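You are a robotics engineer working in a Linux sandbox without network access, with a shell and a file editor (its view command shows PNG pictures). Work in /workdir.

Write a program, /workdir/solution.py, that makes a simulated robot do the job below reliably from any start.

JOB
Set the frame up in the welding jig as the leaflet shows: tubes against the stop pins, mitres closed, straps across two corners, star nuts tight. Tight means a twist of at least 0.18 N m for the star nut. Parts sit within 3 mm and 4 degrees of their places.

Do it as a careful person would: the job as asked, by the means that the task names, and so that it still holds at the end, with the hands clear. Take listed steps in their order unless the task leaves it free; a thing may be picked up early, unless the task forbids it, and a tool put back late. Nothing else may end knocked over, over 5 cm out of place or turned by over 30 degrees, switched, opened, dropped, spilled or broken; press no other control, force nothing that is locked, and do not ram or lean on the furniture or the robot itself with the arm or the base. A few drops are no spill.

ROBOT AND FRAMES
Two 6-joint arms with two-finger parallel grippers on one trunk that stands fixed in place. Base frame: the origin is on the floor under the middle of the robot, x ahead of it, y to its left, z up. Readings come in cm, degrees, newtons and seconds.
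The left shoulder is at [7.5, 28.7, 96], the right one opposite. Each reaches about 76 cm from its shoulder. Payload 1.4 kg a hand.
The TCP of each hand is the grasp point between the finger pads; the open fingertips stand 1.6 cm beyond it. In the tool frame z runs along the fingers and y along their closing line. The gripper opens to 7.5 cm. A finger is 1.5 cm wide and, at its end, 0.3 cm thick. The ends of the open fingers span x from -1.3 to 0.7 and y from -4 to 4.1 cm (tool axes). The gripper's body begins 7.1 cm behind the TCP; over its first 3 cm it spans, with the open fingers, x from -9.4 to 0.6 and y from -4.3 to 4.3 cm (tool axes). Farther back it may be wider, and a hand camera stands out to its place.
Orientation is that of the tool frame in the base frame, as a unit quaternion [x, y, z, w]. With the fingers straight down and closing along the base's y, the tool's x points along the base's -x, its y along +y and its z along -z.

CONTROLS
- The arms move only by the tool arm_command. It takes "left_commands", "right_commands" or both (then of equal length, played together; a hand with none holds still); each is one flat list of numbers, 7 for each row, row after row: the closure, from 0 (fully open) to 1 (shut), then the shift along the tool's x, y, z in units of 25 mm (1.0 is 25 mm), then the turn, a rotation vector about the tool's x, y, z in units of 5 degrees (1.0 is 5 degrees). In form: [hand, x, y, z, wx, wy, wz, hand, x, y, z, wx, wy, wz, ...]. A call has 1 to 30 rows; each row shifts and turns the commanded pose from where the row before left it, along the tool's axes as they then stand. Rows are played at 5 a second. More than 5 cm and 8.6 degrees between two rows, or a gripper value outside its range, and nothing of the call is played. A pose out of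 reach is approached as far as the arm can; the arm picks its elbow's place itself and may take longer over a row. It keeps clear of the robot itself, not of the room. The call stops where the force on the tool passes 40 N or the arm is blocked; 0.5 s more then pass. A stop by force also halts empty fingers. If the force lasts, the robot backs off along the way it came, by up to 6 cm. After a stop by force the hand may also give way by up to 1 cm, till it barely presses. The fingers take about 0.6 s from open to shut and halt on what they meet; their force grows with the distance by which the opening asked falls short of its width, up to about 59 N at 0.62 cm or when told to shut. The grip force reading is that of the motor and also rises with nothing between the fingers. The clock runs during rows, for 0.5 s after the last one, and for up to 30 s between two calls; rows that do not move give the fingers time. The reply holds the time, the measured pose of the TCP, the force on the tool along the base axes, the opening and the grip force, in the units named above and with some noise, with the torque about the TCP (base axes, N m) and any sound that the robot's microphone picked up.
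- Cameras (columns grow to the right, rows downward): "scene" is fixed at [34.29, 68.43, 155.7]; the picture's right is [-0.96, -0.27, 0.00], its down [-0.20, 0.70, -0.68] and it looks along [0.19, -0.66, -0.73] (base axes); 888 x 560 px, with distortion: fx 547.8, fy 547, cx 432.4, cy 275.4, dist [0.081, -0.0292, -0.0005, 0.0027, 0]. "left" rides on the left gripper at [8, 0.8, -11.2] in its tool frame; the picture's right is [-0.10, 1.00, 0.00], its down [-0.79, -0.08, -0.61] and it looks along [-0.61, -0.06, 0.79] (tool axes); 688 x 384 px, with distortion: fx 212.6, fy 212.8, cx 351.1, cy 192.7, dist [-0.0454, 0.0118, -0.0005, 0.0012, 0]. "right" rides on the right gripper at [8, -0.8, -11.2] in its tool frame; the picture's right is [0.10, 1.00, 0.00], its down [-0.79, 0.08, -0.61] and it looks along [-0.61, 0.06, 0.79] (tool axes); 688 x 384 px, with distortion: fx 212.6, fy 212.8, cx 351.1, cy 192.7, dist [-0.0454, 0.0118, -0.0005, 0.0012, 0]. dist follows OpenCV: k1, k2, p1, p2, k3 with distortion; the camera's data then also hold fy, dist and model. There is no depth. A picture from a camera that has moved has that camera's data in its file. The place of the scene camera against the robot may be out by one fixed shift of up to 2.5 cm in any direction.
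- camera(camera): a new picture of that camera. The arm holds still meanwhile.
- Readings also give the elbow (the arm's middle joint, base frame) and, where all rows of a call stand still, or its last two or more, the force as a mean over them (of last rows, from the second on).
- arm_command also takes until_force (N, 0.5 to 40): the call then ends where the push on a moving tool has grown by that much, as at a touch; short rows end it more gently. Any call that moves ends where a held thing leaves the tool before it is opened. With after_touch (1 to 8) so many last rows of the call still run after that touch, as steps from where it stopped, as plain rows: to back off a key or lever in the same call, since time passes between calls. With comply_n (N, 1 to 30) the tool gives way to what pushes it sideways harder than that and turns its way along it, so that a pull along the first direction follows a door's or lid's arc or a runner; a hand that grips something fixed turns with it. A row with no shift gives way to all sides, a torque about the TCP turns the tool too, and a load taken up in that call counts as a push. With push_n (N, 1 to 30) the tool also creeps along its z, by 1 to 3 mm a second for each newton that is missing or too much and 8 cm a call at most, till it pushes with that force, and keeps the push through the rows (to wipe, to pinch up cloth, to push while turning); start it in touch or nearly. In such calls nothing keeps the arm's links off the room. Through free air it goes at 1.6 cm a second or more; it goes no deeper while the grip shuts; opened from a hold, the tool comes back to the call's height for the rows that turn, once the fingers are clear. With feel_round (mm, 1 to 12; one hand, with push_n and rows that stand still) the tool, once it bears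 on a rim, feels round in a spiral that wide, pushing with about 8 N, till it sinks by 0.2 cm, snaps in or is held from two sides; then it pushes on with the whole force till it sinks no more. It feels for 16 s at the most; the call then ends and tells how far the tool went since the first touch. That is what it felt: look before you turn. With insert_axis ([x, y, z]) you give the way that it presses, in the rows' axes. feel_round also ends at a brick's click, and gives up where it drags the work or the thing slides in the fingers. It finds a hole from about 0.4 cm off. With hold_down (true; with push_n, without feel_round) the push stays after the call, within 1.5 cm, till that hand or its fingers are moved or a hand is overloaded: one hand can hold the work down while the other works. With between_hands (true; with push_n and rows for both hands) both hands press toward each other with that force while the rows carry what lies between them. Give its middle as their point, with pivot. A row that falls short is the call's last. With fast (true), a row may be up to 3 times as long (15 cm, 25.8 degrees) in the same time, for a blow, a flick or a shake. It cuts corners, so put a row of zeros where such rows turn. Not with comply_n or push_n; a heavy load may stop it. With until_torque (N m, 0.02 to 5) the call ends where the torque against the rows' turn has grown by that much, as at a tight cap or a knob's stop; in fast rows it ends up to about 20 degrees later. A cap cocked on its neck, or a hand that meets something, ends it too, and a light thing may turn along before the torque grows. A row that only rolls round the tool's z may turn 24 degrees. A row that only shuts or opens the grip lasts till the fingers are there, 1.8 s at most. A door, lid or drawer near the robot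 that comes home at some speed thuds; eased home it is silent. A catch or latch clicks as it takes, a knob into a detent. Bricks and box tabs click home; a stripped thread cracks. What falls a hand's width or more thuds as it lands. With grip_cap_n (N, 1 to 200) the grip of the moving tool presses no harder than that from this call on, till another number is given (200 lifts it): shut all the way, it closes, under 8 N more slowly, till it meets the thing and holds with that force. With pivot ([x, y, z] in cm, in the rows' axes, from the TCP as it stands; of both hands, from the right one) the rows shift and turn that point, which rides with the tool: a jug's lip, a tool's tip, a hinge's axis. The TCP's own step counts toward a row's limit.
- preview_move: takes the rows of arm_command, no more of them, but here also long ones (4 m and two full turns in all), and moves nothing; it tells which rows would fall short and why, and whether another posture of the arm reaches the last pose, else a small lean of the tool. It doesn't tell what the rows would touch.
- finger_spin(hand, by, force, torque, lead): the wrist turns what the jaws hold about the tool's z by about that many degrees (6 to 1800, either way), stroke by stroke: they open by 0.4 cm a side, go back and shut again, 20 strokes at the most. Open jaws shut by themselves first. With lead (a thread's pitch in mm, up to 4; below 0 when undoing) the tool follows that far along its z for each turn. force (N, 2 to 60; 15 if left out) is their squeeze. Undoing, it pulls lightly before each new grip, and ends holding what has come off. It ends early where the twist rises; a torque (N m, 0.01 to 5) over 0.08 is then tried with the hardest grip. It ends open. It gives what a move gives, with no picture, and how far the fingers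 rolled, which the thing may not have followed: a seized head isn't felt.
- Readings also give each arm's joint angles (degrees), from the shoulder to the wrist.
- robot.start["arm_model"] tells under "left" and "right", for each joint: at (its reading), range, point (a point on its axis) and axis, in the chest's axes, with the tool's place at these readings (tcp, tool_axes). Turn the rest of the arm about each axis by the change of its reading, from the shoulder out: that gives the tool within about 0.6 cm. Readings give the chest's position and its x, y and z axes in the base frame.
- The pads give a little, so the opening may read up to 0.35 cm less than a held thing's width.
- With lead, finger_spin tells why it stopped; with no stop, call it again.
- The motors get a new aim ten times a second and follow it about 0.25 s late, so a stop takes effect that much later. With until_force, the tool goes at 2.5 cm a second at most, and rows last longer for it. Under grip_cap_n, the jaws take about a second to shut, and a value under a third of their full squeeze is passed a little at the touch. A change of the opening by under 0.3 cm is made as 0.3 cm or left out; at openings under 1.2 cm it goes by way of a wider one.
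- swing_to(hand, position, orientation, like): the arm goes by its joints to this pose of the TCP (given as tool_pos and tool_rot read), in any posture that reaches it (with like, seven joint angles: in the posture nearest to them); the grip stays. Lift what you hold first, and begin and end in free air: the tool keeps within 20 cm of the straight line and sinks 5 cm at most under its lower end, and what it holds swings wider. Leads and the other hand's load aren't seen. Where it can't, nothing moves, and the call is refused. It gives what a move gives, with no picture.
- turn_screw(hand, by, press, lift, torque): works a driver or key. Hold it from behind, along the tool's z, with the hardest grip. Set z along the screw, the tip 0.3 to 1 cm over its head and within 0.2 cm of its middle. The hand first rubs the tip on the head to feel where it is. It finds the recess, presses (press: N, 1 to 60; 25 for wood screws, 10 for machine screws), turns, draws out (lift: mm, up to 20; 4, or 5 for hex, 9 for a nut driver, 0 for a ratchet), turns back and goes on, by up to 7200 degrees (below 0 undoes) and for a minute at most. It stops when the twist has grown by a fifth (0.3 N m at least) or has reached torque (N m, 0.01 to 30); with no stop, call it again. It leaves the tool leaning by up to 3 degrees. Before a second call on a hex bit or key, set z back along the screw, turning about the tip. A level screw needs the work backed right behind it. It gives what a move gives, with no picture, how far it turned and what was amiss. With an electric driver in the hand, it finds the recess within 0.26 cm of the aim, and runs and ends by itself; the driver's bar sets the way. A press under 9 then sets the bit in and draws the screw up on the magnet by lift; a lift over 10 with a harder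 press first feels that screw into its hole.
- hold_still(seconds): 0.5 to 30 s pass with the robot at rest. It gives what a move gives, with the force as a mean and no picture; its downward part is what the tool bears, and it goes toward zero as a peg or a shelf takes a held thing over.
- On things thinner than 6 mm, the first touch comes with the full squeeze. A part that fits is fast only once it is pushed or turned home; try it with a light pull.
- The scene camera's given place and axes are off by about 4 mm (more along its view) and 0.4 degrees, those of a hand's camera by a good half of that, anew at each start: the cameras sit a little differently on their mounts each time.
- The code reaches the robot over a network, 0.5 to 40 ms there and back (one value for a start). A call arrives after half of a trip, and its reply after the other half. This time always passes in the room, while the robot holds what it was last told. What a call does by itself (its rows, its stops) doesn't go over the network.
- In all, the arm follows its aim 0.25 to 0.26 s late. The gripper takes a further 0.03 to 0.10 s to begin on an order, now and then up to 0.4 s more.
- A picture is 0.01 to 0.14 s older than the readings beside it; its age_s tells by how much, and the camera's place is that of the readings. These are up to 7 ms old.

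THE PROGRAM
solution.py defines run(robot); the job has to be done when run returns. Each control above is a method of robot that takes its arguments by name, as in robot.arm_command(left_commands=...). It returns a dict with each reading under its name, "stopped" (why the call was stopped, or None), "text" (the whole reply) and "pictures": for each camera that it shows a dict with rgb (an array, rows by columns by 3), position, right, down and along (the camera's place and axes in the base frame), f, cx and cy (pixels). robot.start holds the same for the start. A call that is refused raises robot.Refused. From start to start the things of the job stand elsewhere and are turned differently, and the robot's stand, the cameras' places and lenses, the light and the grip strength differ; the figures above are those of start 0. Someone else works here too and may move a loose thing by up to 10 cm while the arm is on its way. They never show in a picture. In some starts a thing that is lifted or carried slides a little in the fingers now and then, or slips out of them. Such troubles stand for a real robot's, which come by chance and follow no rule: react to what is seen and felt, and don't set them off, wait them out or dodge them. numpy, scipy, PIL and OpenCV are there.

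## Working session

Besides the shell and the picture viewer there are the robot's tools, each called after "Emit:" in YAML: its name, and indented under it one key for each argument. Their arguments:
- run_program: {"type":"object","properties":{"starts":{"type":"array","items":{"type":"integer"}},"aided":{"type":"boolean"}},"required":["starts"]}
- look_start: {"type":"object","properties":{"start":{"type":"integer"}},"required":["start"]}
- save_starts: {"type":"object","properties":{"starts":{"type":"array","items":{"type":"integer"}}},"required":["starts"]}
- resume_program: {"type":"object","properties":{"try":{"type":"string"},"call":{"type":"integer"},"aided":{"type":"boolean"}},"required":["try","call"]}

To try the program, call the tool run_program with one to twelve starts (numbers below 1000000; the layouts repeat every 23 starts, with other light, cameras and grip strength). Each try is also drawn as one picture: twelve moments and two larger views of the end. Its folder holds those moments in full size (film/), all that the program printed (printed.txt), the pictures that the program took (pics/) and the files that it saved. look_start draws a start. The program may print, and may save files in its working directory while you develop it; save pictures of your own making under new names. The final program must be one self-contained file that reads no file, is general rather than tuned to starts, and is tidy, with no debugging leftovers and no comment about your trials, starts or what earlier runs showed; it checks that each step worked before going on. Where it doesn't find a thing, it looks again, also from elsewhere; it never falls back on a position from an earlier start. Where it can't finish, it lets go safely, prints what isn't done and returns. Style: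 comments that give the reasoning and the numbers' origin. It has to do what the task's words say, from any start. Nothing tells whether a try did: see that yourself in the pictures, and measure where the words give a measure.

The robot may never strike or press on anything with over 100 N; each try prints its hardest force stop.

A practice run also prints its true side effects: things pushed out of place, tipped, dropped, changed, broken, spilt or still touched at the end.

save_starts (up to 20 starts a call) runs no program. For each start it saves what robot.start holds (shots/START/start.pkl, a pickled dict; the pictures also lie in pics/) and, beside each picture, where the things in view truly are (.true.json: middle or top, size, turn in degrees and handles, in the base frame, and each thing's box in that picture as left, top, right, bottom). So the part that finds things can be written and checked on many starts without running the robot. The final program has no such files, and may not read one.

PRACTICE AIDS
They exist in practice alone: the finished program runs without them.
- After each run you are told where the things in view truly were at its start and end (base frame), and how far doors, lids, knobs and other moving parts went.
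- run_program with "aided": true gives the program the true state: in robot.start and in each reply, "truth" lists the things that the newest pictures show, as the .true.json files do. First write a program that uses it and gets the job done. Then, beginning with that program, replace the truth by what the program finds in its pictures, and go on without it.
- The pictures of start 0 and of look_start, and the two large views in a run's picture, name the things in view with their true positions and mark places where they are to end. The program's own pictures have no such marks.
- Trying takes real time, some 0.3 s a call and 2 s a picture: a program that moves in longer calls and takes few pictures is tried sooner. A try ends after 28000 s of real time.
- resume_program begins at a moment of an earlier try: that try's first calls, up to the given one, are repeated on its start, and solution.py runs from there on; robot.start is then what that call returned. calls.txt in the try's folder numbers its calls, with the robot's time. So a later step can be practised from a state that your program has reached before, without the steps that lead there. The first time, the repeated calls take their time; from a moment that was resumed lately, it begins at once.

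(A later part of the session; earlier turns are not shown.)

```bash
cd /workdir; cat src/60_hands.py src/50_bench.py
```

```text
# ---------------------------------------------------------------- taking and putting

# Where to try for a hole next: the aim itself a few times, as each try lands about 1 mm
# off at random, then rings round it.
PECKS = np.vstack([np.zeros((3, 3)), 0.12 * circle(6), np.zeros((1, 3)), 0.24 * circle(8)])
# The aim leads a sliding part by so much at most, which presses with some 2 N.
PUSH = np.array([0.7, 0.7, 0, 0, 0, 2.0])


class Hands(Bench):
    """Takes parts up and puts them down."""

    def sight(self, arm, part):
        """Looks at a part that the hand hovers over; returns it as the hand has to go for it."""
        view = self.look(arm)
        seen = fit_part([view], part, self.others(part))
        print("   sight", part.kind.name, gap(part.T, seen.T), round(seen.apparent[2, 3] - seen.T[2, 3], 2), round(seen.fit, 2), seen.seen)  #DBG
        if seen.fit < 0.35:
            raise Trouble(f"the {part.kind.name} is not where it was")
        part.T = seen.T
        return Part(part.kind, seen.apparent)

    def inspect(self, arm):
        """Measures how the load sits in the fingers."""
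        view, load = self.look(arm), arm.load
        if arm.opening < GRIPS[load.kind].width - 0.9:
            raise Trouble(f"the {load.kind.name} has slipped out")
        view.doubt, axes = np.zeros((6, 6)), view.tool[:3, :3]
        # One picture tells little of depth and tilt, so these stay as gripped while that explains it.
        gripped = Part(load.kind, view.tool @ load.gripped)
        seen = fit_part([view], gripped, [], freedom((0.1, 0.03, 0.07), (0.4, 0.6, 0.4), axes), (4, 2.5, 2))
        print("   inspect", gap(load.gripped, inverse(view.tool) @ seen.T), round(seen.fit, 2), seen.seen, arm.opening)  #DBG
        load.T = inverse(view.tool) @ seen.T

    def take(self, arm, stop, grip):
        part, grips = stop.part, stop.grips
        like = stop.cost[self.arms.index(arm), grip].argmin()
        self.travel(arm, arm.joints(shifted(stop.tools[grip, like], HOVER * UP)), stop.opening(grip, like))
        seen = self.sight(arm, part)
        T = grips.tools(seen)[0][grip, like]
        arm.settle(shifted(T, HOVER * UP), 0.2)
        arm.glide(T, 5)
        arm.settle(T, 0.15, tries=3)
        print("   at grip", gap(T, arm.tool()))  #DBG
        arm.grip(0)
        print("   gripped", gap(T, arm.tool()), arm.opening, arm.reply[arm.side + "_gripper_force"])  #DBG
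        self.parts.remove(part)
        load = inverse(arm.tool()) @ seen.T
        load[1, 3] = 0
        arm.load = Part(part.kind, load)
        arm.load.gripped = load
        away = from_under_plate(part)
        if away.any():
            T = shifted(T, away + 0.15 * UP)
            arm.glide(T, 3)
            arm.settle(T, 0.2, tries=3)
        arm.glide(shifted(T, HOVER * UP), 5)
        if norm(gap(arm.tool(), T)[:3] + HOVER * UP) > 3.8:
            raise Trouble(f"the {part.kind.name} is caught")
        self.inspect(arm)

    def bring(self, arm, stop, grip, aside=(0, 0, 0)):
        """Carries the load over a stop; returns the pose that it is to take there."""
        like = stop.cost[self.arms.index(arm), grip].argmin()
        goals = stop.part.T @ stop.grips.alike
        goal = goals[np.argmax(((stop.tools[grip, like] @ arm.load.T)[:3, :3] * goals[:, :3, :3]).sum((1, 2)))]
        self.travel(arm, arm.joints(arm.holding(goal, HOVER * UP + aside)))
        self.inspect(arm)
        return goal, stop.opening(grip, like)

    def enter(self, arm, goal, depth):
        """Joins a pin and its hole, or a hole and its stud, which meet depth over the goal.

        A push of 9 mm beyond the touch is only 3 N, yet its friction keeps the soft arm from
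        sliding sideways.  So it lifts again and tries beside.
        """
        mouth = apply(arm.load.T, arm.load.kind.bottom * UP)
        for aside in PECKS:
            arm.settle(arm.holding(goal, (depth + 0.35) * UP + aside), 0.07, mouth)
            state(arm, goal, "above")  #DBG
            arm.glide(arm.holding(goal, (depth - 0.9) * UP + aside), 4, free=False)
            state(arm, goal, "peck")  #DBG
            if arm.over(goal) < depth - 0.35:
                return
            arm.glide(arm.holding(goal, (depth + 0.5) * UP + aside), 4, free=False)
        raise Trouble(f"the {arm.load.kind.name} does not go in")

    def seat(self, arm, goal, aside=(0, 0, 0)):
        """Lowers the load till it rests."""
        for beyond in (0.3, 0.8, 1.6):
            arm.glide(arm.holding(goal, aside - beyond * UP), 4, free=False)
            state(arm, goal, "seat")  #DBG
            if arm.over(goal) < 0.2:
                return
        raise Trouble(f"the {arm.load.kind.name} does not come to rest where it should")

    def slide_home(self, arm, goal):
        """Slides the resting load onto the goal, by what the camera shows of it and of the holes.

        Friction holds it back against the soft arm, so the aim moves on while a miss remains.
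        """
        ahead = np.zeros(6)
        for looks in range(5):
            view = self.look(arm)
            held = view.tool @ arm.load.T
            resting = flat(*held[:2, 3], goal[2, 3], heading(held[:3, 0]))
            seen = fit_part([view], Part(arm.load.kind, resting), self.others(), freedom((0.15, 0.15, 0.03), (0.3, 0.3, 0.7)))
            print("   slide", gap(goal, held), gap(goal, seen.T), round(seen.fit, 2), seen.seen, ahead)  #DBG
            within = 0.08 + 0.02 * looks
            if offset(seen, goal) < within:
                return
            arm.load.T = inverse(view.tool) @ seen.T
            for _ in range(4):
                arm.glide(arm.holding(nudged(goal, ahead), 0), 3, free=False)
                state(arm, goal, "slid")  #DBG
                held = Part(seen.kind, arm.tool() @ arm.load.T)
                if offset(held, goal) < within:
                    break
                ahead = np.clip(ahead + 0.7 * gap(held.T, goal) * (1, 1, 0, 0, 0, 1), -PUSH, PUSH)

    def release(self, arm, opening):
        """Lets go of the resting load, rises and looks where it lies."""
        arm.follow([arm.q], free=False)         # takes the spring out of the arm
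        part = Part(arm.load.kind, arm.tool() @ arm.load.T)
        arm.grip(opening)
        arm.load = None
        self.parts.append(part)
        arm.glide(shifted(arm.tool(), HOVER * UP), 5)
        return part


def from_under_plate(part):
    """The plate stands on feet.  This shift takes a part on the bench 6 mm clear of its edge."""
    points = apply(part.T, part.kind.points)
    if points[:, 2].min() < PLATE_TOP - 1:
        for shift in np.linspace(0, 4, 21)[:, None, None] * circle(8):
            clear = (abs(points + shift[:, None])[..., :2] - PLATE_HALF).max(-1).min(-1)
            if clear.max() > 0.6:
                return shift[clear.argmax()]
    return np.zeros(3)


def offset(part, goal):
    """How far the worst corner of a flat part is from its place at the goal, heights aside."""
    corners = part.kind.prisms[0].corners
    return min(norm((apply(part.T, corners) - apply(goal @ like, corners))[:, :2]).max() for like in GRIPS[part.kind].alike)
# ---------------------------------------------------------------- keeping track of the bench

CRUISE = 9.0        # hand and load travel this high: the studs, the tallest things, reach 7.4


class Bench:
    """Both arms, and what they have seen on the bench."""

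    def __init__(self, robot):
        self.arms = [Arm(robot, side) for side in ("left", "right")]
        self.parts = []                     # the loose things that rest somewhere, as last seen
        self.backdrop = np.zeros(grid((0, 0), Relief.REACH, 0, Relief.STEP).shape[:2], np.float32)
        self.busy = None                    # the arm that is over the bench
        self.chance = np.random.default_rng(0)

    def others(self, part=None):
        return JIG + [other for other in self.parts if other is not part]

    def relief(self, without=None):
        return Relief(self.others(without), self.backdrop)

    def spots(self, step, z=0.0, inset=0.0):
        """A field of points over the bench."""
        points = grid(BENCH.mean(0), np.ptp(BENCH, axis=0) / 2 - inset, TABLE_HEIGHT + z, step)
        return apply(self.arms[0].base @ inverse(self.arms[0].mount), points.reshape(-1, 3))

    # ---- getting about

    @staticmethod
    def waiting(arm):
        """Drawn in, raised and swivelled 45 degrees away from the other arm."""
        return np.array([45.0 * arm.sign, 5, 92, 75, 0, 0])

    def park(self):
        if self.busy:
            self.travel(self.busy, self.waiting(self.busy))
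            self.busy = None

    def headroom(self, arm, q):
        """How far hand and load are over the bench, or over the leaflet less 5 cm, at the readings q."""
        points = hand_points(max(arm.opening, arm.asked))[::3]
        if arm.load:
            points = np.vstack([points, apply(arm.load.T, arm.load.kind.prisms[-1].corners)])
        points = apply(arm.tool(q), points)
        cells = Relief.cells(points)
        return (points[..., 2] - np.maximum(self.backdrop[cells[..., 0], cells[..., 1]] - 5, 0)).min(-1)

    def raised(self, arm, q, extra):
        """Readings with the hand lifted to cruising height, and by extra up and back, by shoulder and elbow."""
        place = forward(q)[:3, 3]
        goal = place + extra * (UP - 0.7 * turn(2, q[0])[:, 0])
        for _ in range(4):
            goal = goal + UP * max(CRUISE - self.headroom(arm, q) - (goal - forward(q)[:3, 3])[2], 0)
            miss, J = slopes(lambda s: forward(q + np.r_[0, s, 0, 0, 0])[:3, 3] - goal, 2)
            q = np.clip(q - np.r_[0, np.linalg.solve(J.T @ J + 1e-4 * np.eye(2), J.T @ miss), 0, 0, 0],
                        JOINT_LOW + 1, JOINT_HIGH - 1)
        return q

    def travel(self, arm, q, opening=None):
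        """Lifts the hand, takes it across and lowers it to the readings q; the other arm makes way."""
        if not joint_room(q) > 0.2:
            raise Trouble(f"the {arm.side} arm cannot reach there")
        if self.busy is not arm:
            self.park()
            self.busy = arm
        for extra in (0, 2, 5, 9, 14, 20):
            start, end = self.raised(arm, arm.q, extra), self.raised(arm, q, extra)
            if self.headroom(arm, np.linspace(start, end, 30)).min() > CRUISE - 1:
                break
        arm.sweep(start, end, q, opening=opening)

    # ---- looking

    def look(self, arm):
        """A picture, with its pose and the arm's model corrected by the holes that it shows."""
        view = arm.picture()
        things = self.others()[1:] + ([Part(arm.load.kind, arm.tool() @ arm.load.T)] if arm.load else [])
        rims = (HOLES[:, None] + HOLE_RADIUS * circle(6)).reshape(-1, 3)
        arm.learn(view, HOLES[in_sight(view, rims, things).reshape(-1, 6).mean(1) > 0.8])
        if arm.wood is None:
            arm.wood = wood_hue(view)
        view.tints = tint_maps(view, arm.wood)
        return view

    def look_at(self, arm, points, had, enough):
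        """Takes the picture that adds most to the detail in which the points have been seen.

        had holds that detail and is brought up to date; beyond enough nothing counts as a gain.
        """
        count = 2500
        yaw, lean, roll, distance = self.chance.uniform((-40, 0, -110, 8), (40, 50, 110, 32), (count, 4)).T
        aims = points[self.chance.integers(len(points), size=count)] + self.chance.normal(0, 3, (count, 3)) * (1, 1, 0)
        outward = heading((aims - arm.base[:3, 3]).T)
        R = pointing(outward + roll, lean, outward + yaw)
        T = pose(R, aims - R[..., 2] * distance[:, None])
        T = T[(arm.play(T) > 4) & (T[:, 2, 3] < 32)]
        T = T[self.headroom(arm, arm.joints(T)) > CRUISE]
        if not len(T):
            return None

        def shown(cameras, points):
            seen = arm.field.sample(arm.field.free, arm.field.project(apply(inverse(cameras), points), pose()))
            return seen * detail(cameras[:, None, :3, 3], points)

        cameras = T @ arm.lens()
        gain = np.maximum(np.minimum(shown(cameras, points), enough) - had, 0).sum(1)
        gain *= 1 + np.minimum(shown(cameras, HOLES).sum(1) / 50, 1)       # holes in sight fix the pose
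        self.travel(arm, arm.joints(T[gain.argmax()]), FULL_OPENING)
        view = self.look(arm)
        np.maximum(had, shown(view.T[None], points)[0], out=had)
        return view

    def find_jig(self, arm):
        """Looks along the bench till the plate is found, then at its holes from several sides."""
        for x, y in ((46, 12), (46, 27), (46, -3), (56, 12), (38, 12), (46, 42), (46, -18)):
            outward = heading((x, y) - arm.mount[:2, 3])
            R = pointing(outward, np.arange(0, 60, 3), outward)
            T = pose(R, (x, y, TABLE_HEIGHT) - R @ (0, 0, 28))
            q = arm.joints(T[(joint_room(arm.joints(T)) > 4).argmax()])
            self.park() if self.busy is not arm else None
            self.busy = arm
            arm.sweep(q)
            if arm.anchor(arm.picture()):
                return [self.look(arm)] + [self.look_at(arm, HOLES, had, 9) for had in [np.zeros(len(HOLES))] * 2]
        raise Trouble("the jig's plate was not found")

    def find_leaflet(self, views):
        """Takes all that is broad and not wooden behind the plate for the leaflet, which leans back 20 degrees."""
        points = grid((0, 0), Relief.REACH, 0, Relief.STEP)
        pale = from_above(views, "grey", points, []) * (points[..., 0] > PLATE_HALF[0] + 5) * (abs(points[..., 1]) < 35)
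        broad = ndimage.maximum_filter(ndimage.uniform_filter(pale, 27) > 0.65, 21)
        self.backdrop = np.minimum(np.maximum.accumulate(broad).cumsum(0) * Relief.STEP * 2.7, 27).astype(np.float32)

    def missing(self):
        return [kind for kind in (HOLDER, LONG, SHORT, STRAP, NUT, PIN)
                for _ in range(kind.count - sum(part.kind is kind for part in self.parts))]

    def pick_out(self, views, middle, reach):
        """Adds the missing things that the views show."""
        for kind in dict.fromkeys(self.missing()):
            while kind in self.missing() and (part := seek(views, kind, self.others(), middle, reach)):
                self.parts.append(part)

    def survey(self):
        views = []
        for arm in self.arms:
            arm.swing(self.waiting(arm))
        for arm in self.arms:
            views += self.find_jig(arm)
            self.find_leaflet(views)
            points = self.spots(3, 1.5, 2)
            points = points[(arm.sign * points[:, 1] > 10) & (abs(points[:, 1]) < 52)]
            had = np.zeros(len(points))
            views += [self.look_at(arm, points, had, 5) for _ in range(5)]
        self.find_leaflet(views)
        self.views = views
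        self.pick_out(views, (5, 0), (27, 58))
```

```bash
cd /workdir; cat src/40_plan.py src/25_find.py
```

```text
# ---------------------------------------------------------------- planning

class Relief:
    """The heights of all that stands on the bench, to tell how much room a point has.

    A hand that clears these heights also comes and goes freely from straight above.
    """
    STEP, REACH = 0.2, np.array([50, 90])
    MARGINS = np.array([0, 0.2, 0.4, 0.6, 1.0, 1.4, 2.2])

    def __init__(self, parts, backdrop):
        height = backdrop.copy()
        solids = [apply(part.T, prism.corners) for part in parts for prism in part.kind.prisms]
        for corners in sorted(solids, key=lambda corners: corners[:, 2].max()):
            outline = cv2.convexHull(self.cells(corners)[:, ::-1].copy())
            cv2.fillConvexPoly(height, outline, float(corners[:, 2].max()))
        sizes = 2 * np.rint(self.MARGINS / self.STEP).astype(int) + 1
        self.heights = np.stack([cv2.dilate(height, cv2.getStructuringElement(cv2.MORPH_ELLIPSE, (size, size)))
                                 for size in sizes], -1)

    @classmethod
    def cells(cls, points):
        return np.rint(np.clip(points[..., :2] + cls.REACH, 0, 2 * cls.REACH) / cls.STEP).astype(np.int32)

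    def under(self, points):
        """The heights at the points, and the greatest ones within each margin of them."""
        cells = self.cells(points)
        return self.heights[cells[..., 0], cells[..., 1]]

    def room(self, points):
        """How far sideways the worst of the points is from anything higher; below 0 if inside it."""
        return np.r_[-0.2, self.MARGINS][(points[..., 2, None] > self.under(points)).all(-2).sum(-1)]


PAD = np.array([-0.1, 0, 0.9])      # the point between the pads that goes to a thing's middle
HOVER = 3.5                         # lifts a pin out of its hole and a strap off its stud


class Grips:
    """The ways to hold a kind of thing, as poses of the tool in the thing's frame.

    The fingers close across the thing's y.  A grip may pitch about that line (above 0 with
    the camera low), tilt sideways, lie toward the camera's end of the thing, and be shallow.
    The fingertips stay spare cm over the thing's underside.
    """

    def __init__(self, kind, width, spare, ways):
        self.width, self.spare = width, spare
        rolls = (0, 180) if kind.period == 360 else (0,)
        pitch, self.tilt, along, self.shallow, self.cost, roll = np.array([
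            (*way, roll) for way in ways for roll in rolls]).T
        R = turn(0, self.tilt) @ turn(1, 180 - pitch)
        self.poses = pose(turn(2, roll)) @ pose(R, np.outer(along, (-1, 0, 0)) - R @ PAD)
        self.alike = pose(turn(2, np.arange(0, 360, kind.period)))

    def tools(self, part):
        """The tool's poses for every grip and like turn of a part, and how far each was raised."""
        T = part.T @ self.alike @ self.poses[:, None]
        floor = apply(part.T, part.kind.prisms[0].corners)[:, 2].min() + self.spare + self.shallow[:, None]
        tips = box((FINGER[0, 1], FINGER_FRONT), (self.width / 2 + 0.8, -self.width / 2 - 0.8), FINGERTIP)
        raised = np.maximum(floor - apply(T, tips)[..., 2].min(-1), 0)
        return shifted(T, raised[..., None] * UP), raised


def tilted(pitches, alongs):
    """Grips that only serve to fetch a far thing nearer, as the thing may roll in them."""
    return [(pitch, tilt, along, 0, (tilt / 25) ** 2) for pitch in pitches for tilt in (-27, -18, -9, 9, 18, 27)
            for along in alongs]


PITCHES = range(-30, 50, 10)
GRIPS = {
    PIN: Grips(PIN, 2.48, 0.4, [(pitch, 0, 0, 0, 0) for pitch in range(-135, 136, 5)]),
    # Held 4 cm off its middle, a long tube shows the camera one of its ends.
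    LONG: Grips(LONG, 2.0, 0.35, [(pitch, 0, along, 0, abs(along - 4) / 15) for pitch in PITCHES
                                  for along in (-2, 1, 2.5, 4, 6)] + tilted(PITCHES, (0, 4, 7))),
    # The finger has to pass between two stop pins, so the short tube's grips lie close together.
    SHORT: Grips(SHORT, 2.0, 0.35, [(pitch, 0, along, shallow, shallow / 4 + abs(along) / 20) for pitch in PITCHES
                                    for along in (-2, -1, -0.6, -0.3, 0, 0.3, 0.6, 1, 2) for shallow in (0, 0.55)]
                 + tilted(PITCHES, (0,))),
    STRAP: Grips(STRAP, 2.15, 0.15, [(pitch, 0, along, 0, abs(along) / 10) for pitch in PITCHES
                                     for along in (-2.5, -1.2, 0, 1.2, 2.5)] + tilted(PITCHES, (0,))),
    NUT: Grips(NUT, 3.5, -0.15, [(pitch, 0, 0, 0, 0) for pitch in range(-30, 50, 5)]),
}


class Stop:
    """A pose at which a part rests on its way, with the cost of each arm's grips on it there."""

    def __init__(self, arms, part, last=False):
        self.part, self.grips, self.room = part, GRIPS[part.kind], None
        self.tools, raised = self.grips.tools(part)
        lean = np.degrees(np.arccos(np.clip(-self.tools[..., 2, 2], -1, 1)))
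        possible = (lean < 66) & (raised < 1.1) & ((self.grips.tilt == 0) | (not last))[:, None]
        self.cost = np.full((len(arms),) + lean.shape, np.inf)
        T = self.tools[possible]
        for cost, arm in zip(self.cost, arms):
            play = np.minimum(arm.play(T), arm.play(shifted(T, HOVER * UP)) + 1)
            cost[possible] = np.where(play > 2, 0.6 * ramp(-play, -9, -2) ** 2, np.inf)
        self.cost += 0.3 * (lean / 45) ** 2 + self.grips.cost[:, None] / 2

    def measure(self, relief):
        """Adds the cost of tight room, for fingers that stand 3 mm off the part."""
        possible = np.isfinite(self.cost).any(0)
        self.room = np.full(possible.shape, -0.2)
        self.room[possible] = relief.room(apply(self.tools[possible], hand_points(self.grips.width + 0.6)))
        self.cost += np.interp(self.room, (-0.2, 0, 0.2, 0.4, 0.6, 1.0), (1e6, 1.5, 0.7, 0.35, 0.15, 0))

    def opening(self, grip, like):
        """How wide the fingers open here: from 3 mm to 8 mm off the part, as the room allows."""
        return self.grips.width + np.clip(0.3 + self.room[grip, like], 0.6, 1.6)


def cheapest_legs(stops, goals):
    """The cheapest way from the first stop to one of the next few: (cost, [(from, arm, grip, to)]).

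    Every leg costs 1 besides its grip's cost at both ends; four legs are the most.
    """
    cost = np.array([stop.cost.min(-1).ravel() for stop in stops])
    ahead = np.full(len(stops), np.inf)
    ahead[1:1 + goals] = 0
    grip, then = np.zeros(len(stops), int), np.zeros(len(stops), int)
    for _ in range(4):
        putting = cost + ahead[:, None]
        putting[0] = np.inf
        taking = 1 + cost + putting.min(0)
        better = taking.min(1) < ahead
        ahead[better], grip[better] = taking.min(1)[better], taking.argmin(1)[better]
        then[better] = putting.argmin(0)[grip[better]]
    legs, at = [], 0
    while 0 < ahead[at] < 1e5:
        legs.append((stops[at], *divmod(grip[at], stops[0].cost.shape[1]), stops[then[at]]))
        at = then[at]
    return ahead[0], legs


def plan_legs(arms, part, goals, rests, relief):
    """The legs that bring a part to one of the goals, by way of some of the rests if need be."""
    stops = [Stop(arms, part)] + [Stop(arms, Part(part.kind, T), last=True) for T in goals]
    for detours in (False, True):
        if detours:
            stops += [Stop(arms, Part(part.kind, T)) for T in rests()]
        # Room is slow to measure, so that is done only for the stops of the best way so far.
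        while True:
            cost, legs = cheapest_legs(stops, len(goals))
            unmeasured = {stop for leg in legs for stop in (leg[0], leg[3]) if stop.room is None}
            if not unmeasured:
                break
            for stop in unmeasured:
                stop.measure(relief)
        if cost < 2.2:          # no detour can be cheaper than this
            break
    return cost, legs


def resting_places(kind, relief, bench):
    """Poses at which a part can be put down for a new grip: bench holds the spots to choose from."""
    if kind is PIN:
        turns = pose(turn(2, np.arange(0, 360, 30)) @ turn(1, 90), 1.24 * UP)
        places = [flat(*hole + 1.2 * UP) for hole in HOLES if relief.room(hole[None] + 0.1 * UP) > 2]
    else:
        turns, places = pose(turn(2, np.arange(0, kind.period, 30)), -kind.bottom * UP), []
    for spot in bench:
        level = relief.under(spot)[0]
        T = shifted(turns, spot + level * UP)
        under = relief.under(apply(T, kind.points))
        # Flat ground with 1 cm to spare all round; on the plate a lying pin would roll into a hole.
        good = (abs(under[..., [0, 4]] - level) < 0.01).all((1, 2))
        if level == 0 or (abs(level - PLATE_TOP) < 0.01 and kind is not PIN):
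            places += list(T[good])
    return places




# ---------------------------------------------------------------- seeing the parts

def ramp(value, low, high):
    return np.clip((value - low) / (high - low), 0, 1)


def hues(rgb):
    """Log ratios red/green and green/blue, which light and shade hardly change."""
    return -np.diff(np.log(rgb + 8))


def wood_hue(view):
    """The hues of the bench round the plate: the reference that takes out a camera's colour cast."""
    points = grid((2, 0), (14, 30), 0, 1.0)
    points = points[(abs(points[..., :2]) > np.add(PLATE_HALF, 2)).any(-1) & view.sees(points)]
    return np.median(hues(view.sample(view.rgb, view.project(points))), 0)


def tint_maps(view, wood):
    """How red, yellow, green and grey each pixel is, from 0 to 1.

    The ramps lie about half way between the wood's hues and those of the parts in glare.
    """
    warm, sunny = np.moveaxis(hues(cv2.GaussianBlur(view.rgb, (0, 0), 0.6)) - wood, -1, 0)
    red, green = ramp(warm, 0.22, 0.45), ramp(-warm, 0.28, 0.42)
    neither = (1 - red) * (1 - green)
    return {"red": red, "green": green, "grey": ramp(-sunny, 0.07, 0.17) * neither,
            "yellow": ramp(sunny - 0.6 * warm, 0.12, 0.24) * ramp(sunny, 0, 0.1) * neither}


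def detail(eye, points):
    """Pixels to the cm on a level surface, in its foreshortened direction (the lens has f = 212)."""
    way = eye - points
    return 212 * np.maximum(way[..., 2], 0) / (way ** 2).sum(-1)


def in_sight(view, points, others):
    """Which points show in the picture, hidden neither by the hand nor by other things."""
    seen, eye = view.sees(points), view.T[:3, 3]
    for other in others:
        if seen.any() and norm(other.place - points.mean(0)) < 24:
            seen &= ~other.hides(eye, points)
    return seen


def outline_misses(view, part, others, reach):
    """Compares a part's edges with a picture: their misses in pixels, slopes and weights.

    Of flat things only the top face counts, as their sides mirror the bench.  An edge counts
    where the part's own colour lies just inside it.
    """
    kind, camera = part.kind, inverse(part.T) @ view.T
    pieces = [prism.edges(camera[:3, 3]) for prism in kind.prisms] if kind is PIN else [kind.prisms[0].rim, kind.circles]
    points, outward, along = np.concatenate(pieces, 1)
    world = apply(part.T, points)
    seen = in_sight(view, world, others + [part] * (kind is PIN))
    if not seen.any():
        return np.zeros(0), np.zeros((0, 6)), np.zeros(0)
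    coloured, world = (np.arange(len(points)) < pieces[0].shape[1])[seen], world[seen]
    # At a mitre, a tube ends where the dark gap begins, not where the next tube does.
    beyond = apply(part.T, (points + 0.7 * outward - 0.5 * UP)[seen])
    mitre = np.any([other.contains(beyond) for other in others if other.kind in TUBES and kind in TUBES], 0)
    found, normal, rise = find_edges(view, view.rgb, points[seen], outward[seen], along[seen], reach, camera, mitre)
    own = view.sample(view.tints[kind.tint], found - 2 * normal)
    weight = ramp(rise, 1.5, 5) * np.where(coloured, own, 1 - own if kind is PIN else 1)
    misses = ((view.project(world + 0.01 * np.eye(4, 3, -1)[:, None]) - found) * normal).sum(-1)
    slope = (misses[1:] - misses[0]).T / 0.01
    return misses[0], np.c_[slope, np.cross(world - part.place, slope) * DEG], weight


def freedom(shift, spin, axes=np.eye(3)):
    """The information of a prior with these spreads along and about three axes."""
    A = np.kron(np.eye(2), axes)
    return A @ np.diag(1 / np.r_[shift, spin] ** 2.0) @ A.T


RESTING = freedom((1.5, 1.5, 0.03), (0.3, 0.3, 15))


def fit_part(views, part, others, prior=RESTING, reaches=(6, 4, 2.5, 2)):
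    """The part, moved onto its edges in the pictures; each may show it displaced by its own doubt.

    Its fit is the share of the edges in sight that are found, its seen how many are in sight,
    and its apparent pose the one in the last picture.
    """
    T, offsets = part.T, np.zeros((len(views), 3))
    if part.kind is PIN:            # a turn about its own axis does not show
        prior = prior + freedom((1e3, 1e3, 1e3), (1e3, 1e3, 0.01), T[:3, :3])
    prior = block_diag(prior, *(inverse(view.doubt_at(part.place)) for view in views))
    for reach in reaches:
        misses, J, weights = zip(*(outline_misses(view, Part(part.kind, shifted(T, offset)), others, reach)
                                   for view, offset in zip(views, offsets)))
        step, _, agree = robust_step(np.concatenate(misses), np.c_[np.vstack(J), block_diag(*(j[:, :3] for j in J))],
                                     np.concatenate(weights), prior, np.r_[gap(part.T, T), offsets.ravel()], reach / 2)
        T, offsets = nudged(T, step[:6]), offsets + step[6:].reshape(-1, 3)
    fitted = Part(part.kind, T)
    fitted.seen, fitted.apparent = len(agree), shifted(T, offsets[-1])
    fitted.fit = agree.sum() / max(len(agree), 0.4 * len(part.kind.prisms[0].outline))
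    return fitted


def from_above(views, tint, points, others):
    """How much of a tint the pictures show at the points, the finer views counting more."""
    total, weights = 0, 1.0
    for view in views:
        uv = view.project(points)
        free = view.sample(view.free, uv)
        # A pixel's width and the doubt of the camera's pose both blur the place.
        blur = 1 / np.clip(detail(view.T[:3, 3], points), 0.01, 8) ** 2 + np.trace(view.doubt_at(points.mean((0, 1)))) / 3
        weight = free / blur
        shown = view.tints[tint].copy()
        for other in others:            # what is known already must not be found a second time
            if other.kind.tint == tint:
                view.paint(shown, [other.kind.prisms[0].corners], inverse(other.T) @ view.T, 1)
        total, weights = total + weight * view.sample(shown, uv), weights + weight
    return (total / weights).astype(np.float32)


def stencil(outline, step, bore=0.0):
    """A filter that gives the mean inside an outline less the mean in a band round it and in its bore."""
    half = int(norm(outline).max() / step) + 5
    inside = np.zeros((2 * half + 1,) * 2, np.uint8)
    cv2.fillPoly(inside, [np.rint((outline[:, ::-1] / step + half) * 16).astype(np.int32)], 1, shift=4)
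    band = cv2.dilate(inside, np.ones((5, 5), np.uint8)) - inside
    radii = norm(grid((0, 0), half, 0, 1)) * step
    inside = cv2.erode(inside, np.ones((3, 3), np.uint8)) * (radii >= 1.2 * bore)
    band = band + 5 * (radii < 0.8 * bore)
    return (inside / inside.sum() - band / band.sum()).astype(np.float32)


def peaks(score, least, count):
    """The cells of a map's highest local maxima."""
    cells = np.argwhere((score == ndimage.maximum_filter(score, 7)) & (score > least))
    return [tuple(cell) for cell in cells[np.argsort(-score[tuple(cells.T)])[:count]]]


def flat_guesses(views, kind, others, middle, reach, support):
    """Poses at which a flat thing's top face fits its colour in the view from above."""
    points = grid(middle, reach, support + kind.top - kind.bottom, 0.25)
    shown, yaws = from_above(views, kind.tint, points, others), np.arange(0, kind.period, 4)
    outline = at_height(kind.prisms[0].outline, 0)
    scores = np.array([cv2.filter2D(shown, -1, stencil((outline @ turn(2, yaw).T)[:, :2], 0.25, kind.bore),
                                    borderType=cv2.BORDER_CONSTANT) for yaw in yaws])
    return [(flat(*points[cell][:2], support - kind.bottom, yaws[scores[:, cell[0], cell[1]].argmax()] + flip), RESTING)
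            for cell in peaks(scores.max(0), 0.35, 3) for flip in ((0, 180) if kind.period == 360 else (0,))]


def pin_guesses(views, others, middle, reach):
    """Poses of a pin under the reddest places: standing, leaning, lying or on its head."""
    lying = [turn(2, yaw) @ turn(1, 90) for yaw in range(0, 360, 30)]
    leaning = [turn(2, yaw) @ turn(1, 30) for yaw in range(0, 360, 60)]
    disc, guesses = stencil(circle(16)[:, :2] * 1.2, 0.25).clip(-0.004), []
    # The head's height: on the bench, standing on its shank, in the holder, on or in the plate.
    for z, turns in ((1.24, lying + [turn(1, 180)]), (3.2, [np.eye(3)] + leaning), (3.6, [np.eye(3)]),
                     (PLATE_TOP + 1.2, lying + [np.eye(3)])):
        points = grid(middle, reach, z, 0.25)
        score = cv2.filter2D(from_above(views, "red", points, others), -1, disc)
        if z > PLATE_TOP + 1:
            score *= (abs(points[..., :2]) < PLATE_HALF).all(-1)
        for cell in peaks(score, 0.35, 2):
            for R in turns:
                guesses.append((pose(R, points[cell]), RESTING if R[2, 2] < 0.5 or R[2, 2] == 1 else
                                freedom((1.5, 1.5, 0.3), (10, 10, 1))))
    return guesses


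def seek(views, kind, others, middle, reach):
    """One more thing of a kind within reach of a middle, beside the others; or None."""
    guesses = (pin_guesses(views, others, middle, reach) if kind is PIN else
               flat_guesses(views, kind, others, middle, reach, 0))
    rough = []
    for T, prior in guesses:
        best = sorted((view for view in views if view.sees(T[None, :3, 3])[0]),
                      key=lambda view: -detail(view.T[:3, 3], T[:3, 3]))[:4]
        if best:
            rough.append((fit_part(best, Part(kind, T), others, prior, (6, 3)), best, prior))
    rough.sort(key=lambda entry: -entry[0].fit)
    fine = [fit_part(best, part, others, prior, (3, 2, 2)) for part, best, prior in rough[:4]]
    return max((part for part in fine if part.fit > 0.35), key=lambda part: part.fit, default=None)
```

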